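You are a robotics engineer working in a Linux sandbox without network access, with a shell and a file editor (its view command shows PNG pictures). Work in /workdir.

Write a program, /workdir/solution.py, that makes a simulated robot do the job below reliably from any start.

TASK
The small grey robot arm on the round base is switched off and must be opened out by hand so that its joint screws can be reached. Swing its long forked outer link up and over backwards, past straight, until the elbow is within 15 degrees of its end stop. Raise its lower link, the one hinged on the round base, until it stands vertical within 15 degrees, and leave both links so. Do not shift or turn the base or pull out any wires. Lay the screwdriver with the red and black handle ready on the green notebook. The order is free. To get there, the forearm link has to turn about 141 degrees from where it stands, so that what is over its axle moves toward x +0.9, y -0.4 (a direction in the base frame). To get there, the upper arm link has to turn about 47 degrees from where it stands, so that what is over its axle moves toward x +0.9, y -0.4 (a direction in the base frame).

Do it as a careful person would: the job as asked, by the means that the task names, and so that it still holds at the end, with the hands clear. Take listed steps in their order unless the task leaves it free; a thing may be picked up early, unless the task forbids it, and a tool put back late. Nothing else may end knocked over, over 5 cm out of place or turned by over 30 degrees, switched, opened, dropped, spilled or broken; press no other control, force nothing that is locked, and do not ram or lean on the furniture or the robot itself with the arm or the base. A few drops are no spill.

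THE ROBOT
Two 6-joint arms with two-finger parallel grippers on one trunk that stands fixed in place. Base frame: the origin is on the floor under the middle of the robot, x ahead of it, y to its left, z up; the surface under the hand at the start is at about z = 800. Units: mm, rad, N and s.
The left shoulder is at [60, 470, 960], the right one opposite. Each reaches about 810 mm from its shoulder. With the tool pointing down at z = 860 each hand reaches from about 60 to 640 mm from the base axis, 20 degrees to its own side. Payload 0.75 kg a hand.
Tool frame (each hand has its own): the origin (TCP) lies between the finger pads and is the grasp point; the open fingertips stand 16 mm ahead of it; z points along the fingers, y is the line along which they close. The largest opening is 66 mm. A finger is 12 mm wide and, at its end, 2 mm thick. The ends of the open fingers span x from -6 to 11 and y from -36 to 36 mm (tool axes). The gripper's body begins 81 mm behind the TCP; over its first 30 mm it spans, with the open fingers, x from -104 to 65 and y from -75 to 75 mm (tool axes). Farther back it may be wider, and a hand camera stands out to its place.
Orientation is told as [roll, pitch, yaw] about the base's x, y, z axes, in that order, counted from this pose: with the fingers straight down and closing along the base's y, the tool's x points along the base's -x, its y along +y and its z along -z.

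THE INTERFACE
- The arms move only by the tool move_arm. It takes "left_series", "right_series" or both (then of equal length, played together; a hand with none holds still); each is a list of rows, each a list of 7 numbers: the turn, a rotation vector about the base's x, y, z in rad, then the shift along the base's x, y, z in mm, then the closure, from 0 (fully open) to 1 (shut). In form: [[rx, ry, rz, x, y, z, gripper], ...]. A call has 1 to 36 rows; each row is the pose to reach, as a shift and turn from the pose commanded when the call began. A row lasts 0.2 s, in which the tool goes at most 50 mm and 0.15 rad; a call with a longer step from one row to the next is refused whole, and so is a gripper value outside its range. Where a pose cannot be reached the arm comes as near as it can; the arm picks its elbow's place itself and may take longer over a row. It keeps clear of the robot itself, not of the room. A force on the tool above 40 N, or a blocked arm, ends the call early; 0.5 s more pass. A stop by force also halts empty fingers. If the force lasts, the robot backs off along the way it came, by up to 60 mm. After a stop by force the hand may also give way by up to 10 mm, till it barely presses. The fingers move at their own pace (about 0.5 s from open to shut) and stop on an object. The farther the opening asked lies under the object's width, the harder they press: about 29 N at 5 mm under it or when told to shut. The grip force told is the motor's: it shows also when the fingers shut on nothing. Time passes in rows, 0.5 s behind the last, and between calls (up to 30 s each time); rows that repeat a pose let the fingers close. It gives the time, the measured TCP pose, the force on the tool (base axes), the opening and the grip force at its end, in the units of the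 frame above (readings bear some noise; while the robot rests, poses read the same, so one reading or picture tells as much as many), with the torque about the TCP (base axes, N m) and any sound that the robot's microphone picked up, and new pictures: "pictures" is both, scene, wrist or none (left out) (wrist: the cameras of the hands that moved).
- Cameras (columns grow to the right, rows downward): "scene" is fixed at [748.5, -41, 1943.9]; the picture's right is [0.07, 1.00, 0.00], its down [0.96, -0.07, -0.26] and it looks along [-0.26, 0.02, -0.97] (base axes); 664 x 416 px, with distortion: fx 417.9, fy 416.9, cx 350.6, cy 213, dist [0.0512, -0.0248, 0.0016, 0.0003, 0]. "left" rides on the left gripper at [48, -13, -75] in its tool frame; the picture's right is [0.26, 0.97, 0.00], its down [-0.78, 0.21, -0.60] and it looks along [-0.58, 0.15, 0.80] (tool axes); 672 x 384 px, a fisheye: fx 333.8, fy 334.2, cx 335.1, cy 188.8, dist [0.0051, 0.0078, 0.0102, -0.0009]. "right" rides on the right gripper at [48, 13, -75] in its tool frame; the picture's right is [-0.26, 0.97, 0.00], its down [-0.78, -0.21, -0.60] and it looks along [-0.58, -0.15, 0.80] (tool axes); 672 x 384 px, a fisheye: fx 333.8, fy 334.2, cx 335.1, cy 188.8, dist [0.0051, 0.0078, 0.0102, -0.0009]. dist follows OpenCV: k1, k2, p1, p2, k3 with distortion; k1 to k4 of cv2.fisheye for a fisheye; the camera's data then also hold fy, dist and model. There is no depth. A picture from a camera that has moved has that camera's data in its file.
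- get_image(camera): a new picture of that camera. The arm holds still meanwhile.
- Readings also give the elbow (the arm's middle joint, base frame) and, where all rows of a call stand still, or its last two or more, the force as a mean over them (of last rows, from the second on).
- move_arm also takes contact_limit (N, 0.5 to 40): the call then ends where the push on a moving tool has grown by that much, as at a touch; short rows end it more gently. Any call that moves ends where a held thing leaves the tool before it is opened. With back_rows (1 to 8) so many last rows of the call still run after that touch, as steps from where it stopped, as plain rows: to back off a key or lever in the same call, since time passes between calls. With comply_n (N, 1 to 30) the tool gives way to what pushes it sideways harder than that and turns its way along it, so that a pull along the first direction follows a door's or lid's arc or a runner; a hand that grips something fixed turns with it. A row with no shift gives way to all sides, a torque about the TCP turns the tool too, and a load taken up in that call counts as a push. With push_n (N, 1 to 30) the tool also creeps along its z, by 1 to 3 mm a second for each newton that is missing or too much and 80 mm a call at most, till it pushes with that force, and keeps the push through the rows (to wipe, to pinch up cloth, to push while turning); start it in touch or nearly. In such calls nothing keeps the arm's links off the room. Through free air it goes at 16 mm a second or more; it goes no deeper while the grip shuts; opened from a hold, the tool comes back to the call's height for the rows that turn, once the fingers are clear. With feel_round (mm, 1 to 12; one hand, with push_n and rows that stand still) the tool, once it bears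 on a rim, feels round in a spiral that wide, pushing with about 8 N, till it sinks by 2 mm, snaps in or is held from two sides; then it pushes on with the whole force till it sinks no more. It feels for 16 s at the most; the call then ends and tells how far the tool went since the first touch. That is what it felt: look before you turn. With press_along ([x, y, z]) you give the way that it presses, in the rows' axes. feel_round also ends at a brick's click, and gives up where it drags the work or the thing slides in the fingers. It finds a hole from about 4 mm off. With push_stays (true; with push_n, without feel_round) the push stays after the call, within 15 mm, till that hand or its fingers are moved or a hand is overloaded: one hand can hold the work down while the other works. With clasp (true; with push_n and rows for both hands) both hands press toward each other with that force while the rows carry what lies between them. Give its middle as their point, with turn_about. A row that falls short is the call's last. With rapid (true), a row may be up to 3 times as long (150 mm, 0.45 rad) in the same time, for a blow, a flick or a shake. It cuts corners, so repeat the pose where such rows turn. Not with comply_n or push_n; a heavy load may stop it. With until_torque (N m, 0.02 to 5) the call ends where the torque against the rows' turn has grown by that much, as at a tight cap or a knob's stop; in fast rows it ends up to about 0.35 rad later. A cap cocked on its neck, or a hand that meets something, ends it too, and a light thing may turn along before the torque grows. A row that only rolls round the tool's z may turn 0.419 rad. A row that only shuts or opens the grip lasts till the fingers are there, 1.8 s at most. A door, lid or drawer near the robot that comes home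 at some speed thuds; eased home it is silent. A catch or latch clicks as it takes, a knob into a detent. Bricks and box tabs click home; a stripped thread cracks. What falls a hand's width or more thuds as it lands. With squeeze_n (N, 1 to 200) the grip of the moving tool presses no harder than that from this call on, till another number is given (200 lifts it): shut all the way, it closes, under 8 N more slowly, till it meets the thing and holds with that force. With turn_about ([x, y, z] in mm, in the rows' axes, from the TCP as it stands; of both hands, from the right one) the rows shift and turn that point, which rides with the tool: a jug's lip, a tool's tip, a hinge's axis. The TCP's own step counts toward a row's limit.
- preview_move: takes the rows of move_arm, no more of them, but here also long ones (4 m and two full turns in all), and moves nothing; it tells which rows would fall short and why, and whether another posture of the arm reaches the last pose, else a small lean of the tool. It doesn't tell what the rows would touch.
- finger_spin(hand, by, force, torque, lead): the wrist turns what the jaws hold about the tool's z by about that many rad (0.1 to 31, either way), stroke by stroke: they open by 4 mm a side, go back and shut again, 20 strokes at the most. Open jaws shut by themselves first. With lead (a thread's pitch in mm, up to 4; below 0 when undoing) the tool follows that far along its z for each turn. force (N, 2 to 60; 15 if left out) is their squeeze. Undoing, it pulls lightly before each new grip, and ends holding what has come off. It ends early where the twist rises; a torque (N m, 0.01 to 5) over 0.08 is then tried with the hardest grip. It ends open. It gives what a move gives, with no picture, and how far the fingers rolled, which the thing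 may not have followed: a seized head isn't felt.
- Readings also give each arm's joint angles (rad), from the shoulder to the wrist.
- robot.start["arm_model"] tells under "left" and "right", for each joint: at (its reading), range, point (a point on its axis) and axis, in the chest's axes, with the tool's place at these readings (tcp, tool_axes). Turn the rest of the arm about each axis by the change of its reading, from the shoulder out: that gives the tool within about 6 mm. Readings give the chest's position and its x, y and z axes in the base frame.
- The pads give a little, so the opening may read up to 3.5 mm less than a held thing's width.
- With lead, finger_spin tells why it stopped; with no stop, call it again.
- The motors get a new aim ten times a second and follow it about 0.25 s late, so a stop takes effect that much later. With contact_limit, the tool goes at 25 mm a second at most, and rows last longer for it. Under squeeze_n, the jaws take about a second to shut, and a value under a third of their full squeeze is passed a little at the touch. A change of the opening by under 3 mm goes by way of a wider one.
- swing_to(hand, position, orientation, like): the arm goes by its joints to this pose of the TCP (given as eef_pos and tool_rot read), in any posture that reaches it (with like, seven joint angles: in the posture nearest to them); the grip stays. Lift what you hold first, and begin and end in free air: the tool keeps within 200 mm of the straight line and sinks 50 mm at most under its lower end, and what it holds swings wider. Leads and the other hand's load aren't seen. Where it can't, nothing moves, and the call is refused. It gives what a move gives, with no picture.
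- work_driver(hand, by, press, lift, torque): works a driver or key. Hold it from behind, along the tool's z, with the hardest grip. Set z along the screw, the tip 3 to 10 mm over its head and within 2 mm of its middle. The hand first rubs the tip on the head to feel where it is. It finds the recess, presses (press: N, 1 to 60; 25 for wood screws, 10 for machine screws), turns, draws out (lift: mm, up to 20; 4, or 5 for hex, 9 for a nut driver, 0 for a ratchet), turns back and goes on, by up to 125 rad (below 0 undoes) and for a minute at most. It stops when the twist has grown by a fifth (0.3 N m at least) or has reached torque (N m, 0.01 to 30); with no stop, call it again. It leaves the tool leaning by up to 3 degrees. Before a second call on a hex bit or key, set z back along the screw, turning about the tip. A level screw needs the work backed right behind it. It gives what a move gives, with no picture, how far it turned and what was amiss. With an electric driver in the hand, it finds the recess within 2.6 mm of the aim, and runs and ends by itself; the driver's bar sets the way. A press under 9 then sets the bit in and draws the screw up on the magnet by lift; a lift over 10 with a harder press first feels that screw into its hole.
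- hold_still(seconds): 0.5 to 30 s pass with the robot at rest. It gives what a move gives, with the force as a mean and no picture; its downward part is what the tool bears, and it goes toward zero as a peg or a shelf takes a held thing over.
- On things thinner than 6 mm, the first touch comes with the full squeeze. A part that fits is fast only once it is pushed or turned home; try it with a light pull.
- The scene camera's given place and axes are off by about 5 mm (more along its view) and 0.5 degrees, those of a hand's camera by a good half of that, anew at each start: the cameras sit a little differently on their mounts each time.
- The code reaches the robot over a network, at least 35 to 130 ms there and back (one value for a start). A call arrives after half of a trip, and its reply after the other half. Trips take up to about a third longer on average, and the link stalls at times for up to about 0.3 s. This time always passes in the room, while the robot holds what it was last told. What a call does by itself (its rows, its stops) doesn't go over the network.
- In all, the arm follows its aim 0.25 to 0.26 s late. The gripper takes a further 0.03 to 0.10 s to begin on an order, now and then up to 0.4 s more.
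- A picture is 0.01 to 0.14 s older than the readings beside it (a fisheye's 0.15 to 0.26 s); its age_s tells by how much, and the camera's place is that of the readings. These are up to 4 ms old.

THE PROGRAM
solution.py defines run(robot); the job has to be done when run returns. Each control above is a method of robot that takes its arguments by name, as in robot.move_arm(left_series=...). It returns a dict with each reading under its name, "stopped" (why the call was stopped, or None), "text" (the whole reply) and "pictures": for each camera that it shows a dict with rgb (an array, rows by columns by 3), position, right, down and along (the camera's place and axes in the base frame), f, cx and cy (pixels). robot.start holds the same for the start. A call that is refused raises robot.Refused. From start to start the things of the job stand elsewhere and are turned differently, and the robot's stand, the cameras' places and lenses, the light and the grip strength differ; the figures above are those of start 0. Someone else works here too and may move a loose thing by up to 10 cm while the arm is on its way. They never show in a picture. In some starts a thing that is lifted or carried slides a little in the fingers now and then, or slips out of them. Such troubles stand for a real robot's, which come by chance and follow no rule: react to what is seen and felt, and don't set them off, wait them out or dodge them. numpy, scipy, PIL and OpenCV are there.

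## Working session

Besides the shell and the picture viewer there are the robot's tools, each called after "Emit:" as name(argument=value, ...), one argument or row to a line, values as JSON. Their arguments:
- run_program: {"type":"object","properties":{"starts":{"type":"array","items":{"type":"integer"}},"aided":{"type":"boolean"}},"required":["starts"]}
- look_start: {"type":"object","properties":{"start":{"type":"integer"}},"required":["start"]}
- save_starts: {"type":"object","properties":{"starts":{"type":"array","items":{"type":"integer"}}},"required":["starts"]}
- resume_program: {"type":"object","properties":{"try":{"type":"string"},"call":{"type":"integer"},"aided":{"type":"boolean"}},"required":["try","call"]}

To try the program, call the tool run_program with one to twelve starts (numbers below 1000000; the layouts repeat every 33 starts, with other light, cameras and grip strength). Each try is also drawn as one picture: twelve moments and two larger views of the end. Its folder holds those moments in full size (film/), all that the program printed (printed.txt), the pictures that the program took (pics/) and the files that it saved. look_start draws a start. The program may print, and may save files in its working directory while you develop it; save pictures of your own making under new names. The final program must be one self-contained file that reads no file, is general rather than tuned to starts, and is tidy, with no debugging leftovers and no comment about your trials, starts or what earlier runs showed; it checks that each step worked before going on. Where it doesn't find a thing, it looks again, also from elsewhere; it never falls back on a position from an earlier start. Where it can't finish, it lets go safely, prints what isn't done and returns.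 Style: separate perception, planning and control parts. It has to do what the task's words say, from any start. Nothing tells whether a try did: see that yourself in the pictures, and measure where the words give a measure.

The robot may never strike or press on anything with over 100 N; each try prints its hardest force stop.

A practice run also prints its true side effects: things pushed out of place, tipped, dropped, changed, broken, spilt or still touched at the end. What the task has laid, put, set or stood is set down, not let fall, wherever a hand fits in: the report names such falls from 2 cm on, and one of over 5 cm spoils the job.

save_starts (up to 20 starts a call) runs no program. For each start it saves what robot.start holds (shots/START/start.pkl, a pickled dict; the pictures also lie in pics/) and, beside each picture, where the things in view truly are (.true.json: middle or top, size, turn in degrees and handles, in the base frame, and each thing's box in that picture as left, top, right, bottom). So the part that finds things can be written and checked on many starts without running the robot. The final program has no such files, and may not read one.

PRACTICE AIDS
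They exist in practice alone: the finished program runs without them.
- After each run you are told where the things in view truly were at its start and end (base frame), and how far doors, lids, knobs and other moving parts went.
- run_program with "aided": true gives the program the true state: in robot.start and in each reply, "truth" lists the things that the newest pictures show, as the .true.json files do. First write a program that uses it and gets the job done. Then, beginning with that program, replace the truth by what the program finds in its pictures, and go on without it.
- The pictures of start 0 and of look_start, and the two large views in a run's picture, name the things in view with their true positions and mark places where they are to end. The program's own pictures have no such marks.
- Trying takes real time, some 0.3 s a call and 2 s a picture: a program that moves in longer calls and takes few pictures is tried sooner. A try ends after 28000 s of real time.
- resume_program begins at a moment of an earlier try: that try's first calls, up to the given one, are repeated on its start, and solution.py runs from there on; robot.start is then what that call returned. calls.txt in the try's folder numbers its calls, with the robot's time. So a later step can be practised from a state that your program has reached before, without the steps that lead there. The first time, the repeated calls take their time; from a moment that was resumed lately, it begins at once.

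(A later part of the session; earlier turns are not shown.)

Emit:
run_program(
  starts=[198,199,200,201,202,203,204,205,206,207,208,209],
)

```text
start 198: the program ran to its end; ended at 231 s after 227 calls; force stops 0; side effects: none; picture: runs/018_start198/film.png
truly, at the start (base frame, mm): forearm link middle [696.0, -251.0, 938.0], turned to 39.0 degrees (shut 0.0, open 180.0); upper arm link middle [742.0, -276.0, 903.0], turned to 42.8 degrees (shut 15.0, open 165.0); cross screwdriver middle [368.0, -179.0, 815.0], turned 134.0 degrees; notebook middle [356.0, 222.0, 806.0], turned -10.0 degrees; square usb plug middle [515.0, -282.0, 806.0], turned -90.0 degrees; usb stick middle [552.0, 394.0, 804.0], turned -110.0 degrees
truly, at the end (base frame, mm): forearm link middle [781.0, -292.0, 990.0], turned to 180.0 degrees (shut 0.0, open 180.0); upper arm link middle [776.0, -292.0, 920.0], turned to 87.9 degrees (shut 15.0, open 165.0); cross screwdriver middle [358.0, 226.0, 828.0], turned 79.0 degrees; notebook middle [356.0, 222.0, 806.0], turned -10.0 degrees; hex key middle [530.0, -495.0, 802.0], turned -80.0 degrees
truly, parts that move: forearm link turns from 0 (shut) to 180 (open) degrees: 39 at the start, 39 to 180 on the way, 180 at the end; upper arm link turns from 15 (shut) to 165 (open) degrees: 42.8 at the start, 42.8 to 87.9 on the way, 87.9 at the end; board socket slides from 0 (shut) to 0 (open) mm: -0 at the start, -0 to -0 on the way, -0 at the end; arm turntable turns from 0 (shut) to 180 (open) degrees: 150 at the start, 149.1 to 150.5 on the way, 149.3 at the end; reset button slides from 0 (shut) to 1 (open) mm: -0 at the start, -0 to -0 on the way, -0 at the end; right arrow key slides from 0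 (shut) to 2 (open) mm: -0 at the start, -0 to -0 on the way, -0 at the end; end key slides from 0 (shut) to 2 (open) mm: -0 at the start, -0 to -0 on the way, -0 at the end; down arrow key slides from 0 (shut) to 2 (open) mm: -0 at the start, -0 to -0 on the way, -0 at the end
Done: opening out the small arm
Done: laying the screwdriver on the notebook

start 199: the program ran to its end; ended at 198 s after 197 calls; force stops 0; side effects: none; picture: runs/018_start199/film.png
truly, at the start (base frame, mm): forearm link middle [696.0, -251.0, 938.0], turned to 39.0 degrees (shut 0.0, open 180.0); upper arm link middle [742.0, -276.0, 903.0], turned to 42.8 degrees (shut 15.0, open 165.0); cross screwdriver middle [314.0, -188.0, 815.0], turned 18.0 degrees; notebook middle [373.0, 126.0, 806.0], turned -14.0 degrees; square usb plug middle [515.0, -282.0, 806.0], turned -90.0 degrees; usb stick middle [552.0, 394.0, 804.0], turned -110.0 degrees
truly, at the end (base frame, mm): forearm link middle [782.0, -292.0, 990.0], turned to 180.0 degrees (shut 0.0, open 180.0); upper arm link middle [777.0, -292.0, 920.0], turned to 88.6 degrees (shut 15.0, open 165.0); cross screwdriver middle [376.0, 130.0, 828.0], turned 76.0 degrees; notebook middle [373.0, 126.0, 806.0], turned -14.0 degrees; hex key middle [530.0, -495.0, 802.0], turned -80.0 degrees; usb stick middle [552.0, 394.0, 804.0], turned -110.0 degrees
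truly, parts that move: forearm link turns from 0 (shut) to 180 (open) degrees: 39 at the start, 39 to 180 on the way, 180 at the end; upper arm link turns from 15 (shut) to 165 (open) degrees: 42.8 at the start, 42.8 to 88.6 on the way, 88.6 at the end; board socket slides from 0 (shut) to 0 (open) mm: -0 at the start, -0 to -0 on the way, -0 at the end; arm turntable turns from 0 (shut) to 180 (open) degrees: 150 at the start, 149.2 to 150.1 on the way, 150 at the end; reset button slides from 0 (shut) to 1 (open) mm: -0 at the start, -0 to -0 on the way, -0 at the end; right arrow key slides from 0 (shut) to 2 (open) mm: -0 at the start, -0 to -0 on the way, -0 at the end; end key slides from 0 (shut) to 2 (open) mm: -0 at the start, -0 to -0 on the way, -0 at the end; down arrow key slides from 0 (shut) to 2 (open) mm: -0 at the start, -0 to -0 on the way, -0 at the end
Done: opening out the small arm
Done: laying the screwdriver on the notebook

start 200: the program ran to its end; ended at 198 s after 196 calls; force stops 0; side effects: none; picture: runs/018_start200/film.png
truly, at the start (base frame, mm): forearm link middle [696.0, -301.0, 938.0], turned to 39.0 degrees (shut 0.0, open 180.0); upper arm link middle [742.0, -326.0, 903.0], turned to 42.8 degrees (shut 15.0, open 165.0); cross screwdriver middle [342.0, -197.0, 815.0], turned -180.0 degrees; notebook middle [360.0, 88.0, 806.0], turned 60.0 degrees; square usb plug middle [515.0, -332.0, 806.0], turned -90.0 degrees
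truly, at the end (base frame, mm): forearm link middle [783.0, -343.0, 990.0], turned to 180.0 degrees (shut 0.0, open 180.0); upper arm link middle [777.0, -343.0, 920.0], turned to 88.9 degrees (shut 15.0, open 165.0); cross screwdriver middle [361.0, 81.0, 828.0], turned 119.0 degrees; notebook middle [360.0, 88.0, 806.0], turned 60.0 degrees; hex key middle [530.0, -545.0, 802.0], turned -80.0 degrees; square usb plug middle [515.0, -332.0, 806.0], turned -90.0 degrees
truly, parts that move: forearm link turns from 0 (shut) to 180 (open) degrees: 39 at the start, 39 to 180 on the way, 180 at the end; upper arm link turns from 15 (shut) to 165 (open) degrees: 42.8 at the start, 42.8 to 88.9 on the way, 88.9 at the end; board socket slides from 0 (shut) to 0 (open) mm: -0 at the start, -0 to -0 on the way, -0 at the end; reset button slides from 0 (shut) to 1 (open) mm: -0 at the start, -0 to -0 on the way, -0 at the end; arm turntable turns from 0 (shut) to 180 (open) degrees: 150 at the start, 149.4 to 150.3 on the way, 150.3 at the end; right arrow key slides from 0 (shut) to 2 (open) mm: -0 at the start, -0 to -0 on the way, -0 at the end; end key slides from 0 (shut) to 2 (open) mm: -0 at the start, -0 to -0 on the way, -0 at the end; down arrow key slides from 0 (shut) to 2 (open) mm: -0 at the start, -0 to -0 on the way, -0 at the end
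Done: opening out the small arm
Done: laying the screwdriver on the notebook

start 201: the program ran to its end; ended at 201 s after 197 calls; force stops 0; side effects: none; picture: runs/018_start201/film.png
truly, at the start (base frame, mm): forearm link middle [696.0, -251.0, 938.0], turned to 39.0 degrees (shut 0.0, open 180.0); upper arm link middle [742.0, -276.0, 903.0], turned to 42.8 degrees (shut 15.0, open 165.0); cross screwdriver middle [370.0, -260.0, 815.0], turned -95.0 degrees; notebook middle [292.0, 85.0, 806.0], turned 5.0 degrees; square usb plug middle [515.0, -282.0, 806.0], turned -90.0 degrees
truly, at the end (base frame, mm): forearm link middle [778.0, -291.0, 990.0], turned to 180.0 degrees (shut 0.0, open 180.0); upper arm link middle [775.0, -292.0, 920.0], turned to 86.5 degrees (shut 15.0, open 165.0); cross screwdriver middle [298.0, 85.0, 828.0], turned 96.0 degrees; notebook middle [292.0, 85.0, 806.0], turned 5.0 degrees; hex key middle [530.0, -495.0, 802.0], turned -80.0 degrees
truly, parts that move: forearm link turns from 0 (shut) to 180 (open) degrees: 39 at the start, 39 to 180 on the way, 180 at the end; upper arm link turns from 15 (shut) to 165 (open) degrees: 42.8 at the start, 42.8 to 86.5 on the way, 86.5 at the end; arm turntable turns from 0 (shut) to 180 (open) degrees: 150 at the start, 149 to 150.8 on the way, 150.1 at the end; board socket slides from 0 (shut) to 0 (open) mm: -0 at the start, -0 to -0 on the way, -0 at the end; reset button slides from 0 (shut) to 1 (open) mm: -0 at the start, -0 to -0 on the way, -0 at the end; right arrow key slides from 0 (shut) to 2 (open) mm: -0 at the start, -0 to -0 on the way, -0 at the end; end key slides from 0 (shut) to 2 (open) mm: -0 at the start, -0 to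 -0 on the way, -0 at the end; down arrow key slides from 0 (shut) to 2 (open) mm: -0 at the start, -0 to -0 on the way, -0 at the end
Done: opening out the small arm
Done: laying the screwdriver on the notebook

start 202: the program ran to its end; ended at 190 s after 193 calls; force stops 0; side effects: none; picture: runs/018_start202/film.png
truly, at the start (base frame, mm): forearm link middle [696.0, -301.0, 938.0], turned to 39.0 degrees (shut 0.0, open 180.0); upper arm link middle [742.0, -326.0, 903.0], turned to 42.8 degrees (shut 15.0, open 165.0); cross screwdriver middle [279.0, -213.0, 815.0], turned -115.0 degrees; notebook middle [316.0, 71.0, 806.0], turned -99.0 degrees; square usb plug middle [515.0, -332.0, 806.0], turned -90.0 degrees
truly, at the end (base frame, mm): forearm link middle [781.0, -342.0, 990.0], turned to 180.0 degrees (shut 0.0, open 180.0); upper arm link middle [776.0, -342.0, 920.0], turned to 88.1 degrees (shut 15.0, open 165.0); cross screwdriver middle [318.0, 67.0, 828.0], turned -8.0 degrees; notebook middle [316.0, 71.0, 806.0], turned -99.0 degrees; hex key middle [530.0, -545.0, 802.0], turned -80.0 degrees
truly, parts that move: forearm link turns from 0 (shut) to 180 (open) degrees: 39 at the start, 39 to 180 on the way, 180 at the end; upper arm link turns from 15 (shut) to 165 (open) degrees: 42.8 at the start, 42.8 to 88.1 on the way, 88.1 at the end; arm turntable turns from 0 (shut) to 180 (open) degrees: 150 at the start, 149.2 to 150.8 on the way, 149.9 at the end; board socket slides from 0 (shut) to 0 (open) mm: -0 at the start, -0 to -0 on the way, -0 at the end; reset button slides from 0 (shut) to 1 (open) mm: -0 at the start, -0 to -0 on the way, -0 at the end; right arrow key slides from 0 (shut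) to 2 (open) mm: -0 at the start, -0 to -0 on the way, -0 at the end; end key slides from 0 (shut) to 2 (open) mm: -0 at the start, -0 to -0 on the way, -0 at the end; down arrow key slides from 0 (shut) to 2 (open) mm: -0 at the start, -0 to -0 on the way, -0 at the end
Done: opening out the small arm
Done: laying the screwdriver on the notebook

start 203: the program ran to its end; ended at 243 s after 236 calls; force stops 0; side effects: none; picture: runs/018_start203/film.png
truly, at the start (base frame, mm): forearm link middle [696.0, -251.0, 938.0], turned to 39.0 degrees (shut 0.0, open 180.0); upper arm link middle [742.0, -276.0, 903.0], turned to 42.8 degrees (shut 15.0, open 165.0); cross screwdriver middle [302.0, -163.0, 815.0], turned 136.0 degrees; notebook middle [332.0, 191.0, 806.0], turned 10.0 degrees; square usb plug middle [515.0, -282.0, 806.0], turned -90.0 degrees; usb stick middle [552.0, 394.0, 804.0], turned -110.0 degrees
truly, at the end (base frame, mm): forearm link middle [785.0, -293.0, 990.0], turned to 180.0 degrees (shut 0.0, open 180.0); upper arm link middle [778.0, -293.0, 920.0], turned to 89.8 degrees (shut 15.0, open 165.0); cross screwdriver middle [333.0, 199.0, 828.0], turned 97.0 degrees; notebook middle [332.0, 191.0, 806.0], turned 10.0 degrees; hex key middle [530.0, -495.0, 802.0], turned -80.0 degrees
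truly, parts that move: forearm link turns from 0 (shut) to 180 (open) degrees: 39 at the start, 39 to 180 on the way, 180 at the end; upper arm link turns from 15 (shut) to 165 (open) degrees: 42.8 at the start, 42.8 to 89.8 on the way, 89.8 at the end; board socket slides from 0 (shut) to 0 (open) mm: -0 at the start, -0 to -0 on the way, -0 at the end; arm turntable turns from 0 (shut) to 180 (open) degrees: 150 at the start, 149.1 to 150.3 on the way, 150.3 at the end; reset button slides from 0 (shut) to 1 (open) mm: -0 at the start, -0 to -0 on the way, -0 at the end; right arrow key slides from 0 (shut) to 2 (open) mm: -0 at the start, -0 to -0 on the way, -0 at the end; end key slides from 0 (shut) to 2 (open) mm: -0 at the start, -0 to -0 on the way, -0 at the end; down arrow key slides from 0 (shut) to 2 (open) mm: -0 at the start, -0 to -0 on the way, -0 at the end
Done: opening out the small arm
Done: laying the screwdriver on the notebook

start 204: the program ran to its end; ended at 207 s after 199 calls; force stops 0; side effects: none; picture: runs/018_start204/film.png
truly, at the start (base frame, mm): forearm link middle [696.0, -251.0, 938.0], turned to 39.0 degrees (shut 0.0, open 180.0); upper arm link middle [742.0, -276.0, 903.0], turned to 42.8 degrees (shut 15.0, open 165.0); cross screwdriver middle [280.0, -210.0, 815.0], turned -106.0 degrees; notebook middle [355.0, 147.0, 806.0], turned 146.0 degrees; square usb plug middle [515.0, -282.0, 806.0], turned -90.0 degrees; usb stick middle [552.0, 394.0, 804.0], turned -110.0 degrees
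truly, at the end (base frame, mm): forearm link middle [781.0, -292.0, 990.0], turned to 180.0 degrees (shut 0.0, open 180.0); upper arm link middle [777.0, -292.0, 920.0], turned to 88.3 degrees (shut 15.0, open 165.0); cross screwdriver middle [357.0, 151.0, 828.0], turned 56.0 degrees; notebook middle [355.0, 147.0, 806.0], turned 146.0 degrees; hex key middle [530.0, -495.0, 802.0], turned -80.0 degrees; usb stick middle [552.0, 394.0, 804.0], turned -110.0 degrees
truly, parts that move: forearm link turns from 0 (shut) to 180 (open) degrees: 39 at the start, 39 to 180 on the way, 180 at the end; upper arm link turns from 15 (shut) to 165 (open) degrees: 42.8 at the start, 42.8 to 88.3 on the way, 88.3 at the end; board socket slides from 0 (shut) to 0 (open) mm: -0 at the start, -0 to -0 on the way, -0 at the end; arm turntable turns from 0 (shut) to 180 (open) degrees: 150 at the start, 149.1 to 150.7 on the way, 149.8 at the end; reset button slides from 0 (shut) to 1 (open) mm: -0 at the start, -0 to -0 on the way, -0 at the end; right arrow key slides from 0 (shut) to 2 (open) mm: -0 at the start, -0 to -0 on the way, -0 at the end; end key slides from 0 (shut) to 2 (open) mm: -0 at the start, -0 to -0 on the way, -0 at the end; down arrow key slides from 0 (shut) to 2 (open) mm: -0 at the start, -0 to -0 on the way, -0 at the end
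Done: opening out the small arm
Done: laying the screwdriver on the notebook

start 205: the program ran to its end; ended at 250 s after 227 calls; force stops 0; side effects: none; picture: runs/018_start205/film.png
truly, at the start (base frame, mm): forearm link middle [696.0, -201.0, 938.0], turned to 39.0 degrees (shut 0.0, open 180.0); upper arm link middle [742.0, -226.0, 903.0], turned to 42.8 degrees (shut 15.0, open 165.0); cross screwdriver middle [348.0, -114.0, 815.0], turned 122.0 degrees; notebook middle [370.0, 219.0, 806.0], turned 128.0 degrees; usb stick middle [552.0, 444.0, 804.0], turned -110.0 degrees; square usb plug middle [515.0, -232.0, 806.0], turned -90.0 degrees
truly, at the end (base frame, mm): forearm link middle [786.0, -244.0, 990.0], turned to 180.0 degrees (shut 0.0, open 180.0); upper arm link middle [779.0, -243.0, 920.0], turned to 90.3 degrees (shut 15.0, open 165.0); cross screwdriver middle [365.0, 233.0, 828.0], turned 36.0 degrees; notebook middle [370.0, 219.0, 806.0], turned 128.0 degrees; hex key middle [530.0, -445.0, 802.0], turned -80.0 degrees; usb stick middle [552.0, 444.0, 804.0], turned -110.0 degrees; spare servo middle [565.0, -555.0, 821.0], turned -105.0 degrees
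truly, parts that move: forearm link turns from 0 (shut) to 180 (open) degrees: 39 at the start, 39 to 180 on the way, 180 at the end; upper arm link turns from 15 (shut) to 165 (open) degrees: 42.8 at the start, 42.8 to 90.3 on the way, 90.3 at the end; board socket slides from 0 (shut) to 0 (open) mm: -0 at the start, -0 to -0 on the way, -0 at the end; arm turntable turns from 0 (shut) to 180 (open) degrees: 150 at the start, 149.7 to 150.7 on the way, 150.6 at the end; reset button slides from 0 (shut) to 1 (open) mm: -0 at the start, -0 to -0 on the way, -0 at the end; right arrow key slides from 0 (shut) to 2 (open) mm: -0 at the start, -0 to -0 on the way, -0 at the end; end key slides from 0 (shut) to 2 (open) mm: -0 at the start, -0 to -0 on the way, -0 at the end; down arrow key slides from 0 (shut) to 2 (open) mm: -0 at the start, -0 to -0 on the way, -0 at the end
Done: opening out the small arm
Done: laying the screwdriver on the notebook

start 206: the program ran to its end; ended at 202 s after 198 calls; force stops 0; side effects: none; picture: runs/018_start206/film.png
truly, at the start (base frame, mm): forearm link middle [696.0, -251.0, 938.0], turned to 39.0 degrees (shut 0.0, open 180.0); upper arm link middle [742.0, -276.0, 903.0], turned to 42.8 degrees (shut 15.0, open 165.0); cross screwdriver middle [379.0, -213.0, 815.0], turned 149.0 degrees; notebook middle [347.0, 137.0, 806.0], turned 112.0 degrees; square usb plug middle [515.0, -282.0, 806.0], turned -90.0 degrees; usb stick middle [552.0, 394.0, 804.0], turned -110.0 degrees
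truly, at the end (base frame, mm): forearm link middle [785.0, -294.0, 990.0], turned to 180.0 degrees (shut 0.0, open 180.0); upper arm link middle [778.0, -293.0, 920.0], turned to 89.9 degrees (shut 15.0, open 165.0); cross screwdriver middle [344.0, 138.0, 828.0], turned 36.0 degrees; notebook middle [347.0, 137.0, 806.0], turned 112.0 degrees; hex key middle [530.0, -495.0, 802.0], turned -80.0 degrees; usb stick middle [552.0, 394.0, 804.0], turned -110.0 degrees
truly, parts that move: forearm link turns from 0 (shut) to 180 (open) degrees: 39 at the start, 39 to 180 on the way, 180 at the end; upper arm link turns from 15 (shut) to 165 (open) degrees: 42.8 at the start, 42.8 to 89.9 on the way, 89.9 at the end; board socket slides from 0 (shut) to 0 (open) mm: -0 at the start, -0 to -0 on the way, -0 at the end; arm turntable turns from 0 (shut) to 180 (open) degrees: 150 at the start, 149.6 to 150.2 on the way, 150.2 at the end; reset button slides from 0 (shut) to 1 (open) mm: -0 at the start, -0 to -0 on the way, -0 at the end; right arrow key slides from 0 (shut) to 2 (open) mm: -0 at the start, -0 to -0 on the way, -0 at the end; end key slides from 0 (shut) to 2 (open) mm: -0 at the start, -0 to -0 on the way, -0 at the end; down arrow key slides from 0 (shut) to 2 (open) mm: -0 at the start, -0 to -0 on the way, -0 at the end
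Done: opening out the small arm
Done: laying the screwdriver on the notebook

start 207: the program ran to its end; ended at 246 s after 234 calls; force stops 0; side effects: none; picture: runs/018_start207/film.png
truly, at the start (base frame, mm): forearm link middle [696.0, -251.0, 938.0], turned to 39.0 degrees (shut 0.0, open 180.0); upper arm link middle [742.0, -276.0, 903.0], turned to 42.8 degrees (shut 15.0, open 165.0); cross screwdriver middle [380.0, -186.0, 815.0], turned -94.0 degrees; notebook middle [419.0, 138.0, 806.0], turned 179.0 degrees; square usb plug middle [515.0, -282.0, 806.0], turned -90.0 degrees; usb stick middle [552.0, 394.0, 804.0], turned -110.0 degrees
truly, at the end (base frame, mm): forearm link middle [782.0, -292.0, 990.0], turned to 180.0 degrees (shut 0.0, open 180.0); upper arm link middle [777.0, -292.0, 920.0], turned to 88.4 degrees (shut 15.0, open 165.0); cross screwdriver middle [423.0, 142.0, 828.0], turned -93.0 degrees; notebook middle [419.0, 138.0, 806.0], turned 179.0 degrees; hex key middle [530.0, -495.0, 802.0], turned -80.0 degrees
truly, parts that move: forearm link turns from 0 (shut) to 180 (open) degrees: 39 at the start, 39 to 180 on the way, 180 at the end; upper arm link turns from 15 (shut) to 165 (open) degrees: 42.8 at the start, 42.7 to 88.4 on the way, 88.4 at the end; arm turntable turns from 0 (shut) to 180 (open) degrees: 150 at the start, 149.8 to 150.6 on the way, 150.3 at the end; board socket slides from 0 (shut) to 0 (open) mm: -0 at the start, -0 to -0 on the way, -0 at the end; reset button slides from 0 (shut) to 1 (open) mm: -0 at the start, -0 to -0 on the way, -0 at the end; right arrow key slides from 0 (shut) to 2 (open) mm: -0 at the start, -0 to -0 on the way, -0 at the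 end; end key slides from 0 (shut) to 2 (open) mm: -0 at the start, -0 to -0 on the way, -0 at the end; down arrow key slides from 0 (shut) to 2 (open) mm: -0 at the start, -0 to -0 on the way, -0 at the end
Done: opening out the small arm
Done: laying the screwdriver on the notebook

start 208: the program ran to its end; ended at 248 s after 231 calls; force stops 0; side effects: none; picture: runs/018_start208/film.png
truly, at the start (base frame, mm): forearm link middle [696.0, -251.0, 938.0], turned to 39.0 degrees (shut 0.0, open 180.0); upper arm link middle [742.0, -276.0, 903.0], turned to 42.8 degrees (shut 15.0, open 165.0); cross screwdriver middle [355.0, -102.0, 815.0], turned -170.0 degrees; notebook middle [321.0, 64.0, 806.0], turned 97.0 degrees; square usb plug middle [515.0, -282.0, 806.0], turned -90.0 degrees; usb stick middle [552.0, 394.0, 804.0], turned -110.0 degrees
truly, at the end (base frame, mm): forearm link middle [784.0, -293.0, 990.0], turned to 180.0 degrees (shut 0.0, open 180.0); upper arm link middle [778.0, -293.0, 920.0], turned to 89.6 degrees (shut 15.0, open 165.0); cross screwdriver middle [322.0, 72.0, 828.0], turned 5.0 degrees; notebook middle [321.0, 64.0, 806.0], turned 97.0 degrees; usb stick middle [552.0, 394.0, 804.0], turned -110.0 degrees; hex key middle [530.0, -495.0, 802.0], turned -80.0 degrees
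truly, parts that move: forearm link turns from 0 (shut) to 180 (open) degrees: 39 at the start, 39 to 180 on the way, 180 at the end; upper arm link turns from 15 (shut) to 165 (open) degrees: 42.8 at the start, 42.8 to 89.6 on the way, 89.6 at the end; board socket slides from 0 (shut) to 0 (open) mm: -0 at the start, -0 to -0 on the way, -0 at the end; arm turntable turns from 0 (shut) to 180 (open) degrees: 150 at the start, 149.5 to 150.7 on the way, 150.4 at the end; reset button slides from 0 (shut) to 1 (open) mm: -0 at the start, -0 to -0 on the way, -0 at the end; right arrow key slides from 0 (shut) to 2 (open) mm: -0 at the start, -0 to -0 on the way, -0 at the end; end key slides from 0 (shut) to 2 (open) mm: -0 at the start, -0 to -0 on the way, -0 at the end; down arrow key slides from 0 (shut) to 2 (open) mm: -0 at the start, -0 to -0 on the way, -0 at the end
Trouble: the screwdriver slipped out
Done: opening out the small arm
Done: laying the screwdriver on the notebook

start 209: the program ran to its end; ended at 212 s after 202 calls; force stops 0; side effects: none; picture: runs/018_start209/film.png
truly, at the start (base frame, mm): forearm link middle [696.0, -251.0, 938.0], turned to 39.0 degrees (shut 0.0, open 180.0); upper arm link middle [742.0, -276.0, 903.0], turned to 42.8 degrees (shut 15.0, open 165.0); cross screwdriver middle [345.0, -216.0, 815.0], turned 91.0 degrees; notebook middle [382.0, 102.0, 806.0], turned -79.0 degrees; square usb plug middle [515.0, -282.0, 806.0], turned -90.0 degrees; usb stick middle [552.0, 394.0, 804.0], turned -110.0 degrees
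truly, at the end (base frame, mm): forearm link middle [783.0, -293.0, 990.0], turned to 180.0 degrees (shut 0.0, open 180.0); upper arm link middle [777.0, -293.0, 920.0], turned to 88.9 degrees (shut 15.0, open 165.0); cross screwdriver middle [387.0, 99.0, 828.0], turned 10.0 degrees; notebook middle [382.0, 102.0, 806.0], turned -79.0 degrees; usb stick middle [552.0, 394.0, 804.0], turned -110.0 degrees; hex key middle [530.0, -495.0, 802.0], turned -80.0 degrees
truly, parts that move: forearm link turns from 0 (shut) to 180 (open) degrees: 39 at the start, 39 to 180 on the way, 180 at the end; upper arm link turns from 15 (shut) to 165 (open) degrees: 42.8 at the start, 42.8 to 88.9 on the way, 88.9 at the end; board socket slides from 0 (shut) to 0 (open) mm: -0 at the start, -0 to -0 on the way, -0 at the end; arm turntable turns from 0 (shut) to 180 (open) degrees: 150 at the start, 148.7 to 150.3 on the way, 149.4 at the end; reset button slides from 0 (shut) to 1 (open) mm: -0 at the start, -0 to -0 on the way, -0 at the end; right arrow key slides from 0 (shut) to 2 (open) mm: -0 at the start, -0 to -0 on the way, -0 at the end; end key slides from 0 (shut) to 2 (open) mm: -0 at the start, -0 to -0 on the way, -0 at the end; down arrow key slides from 0 (shut) to 2 (open) mm: -0 at the start, -0 to -0 on the way, -0 at the end
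Done: opening out the small arm
Done: laying the screwdriver on the notebook
```

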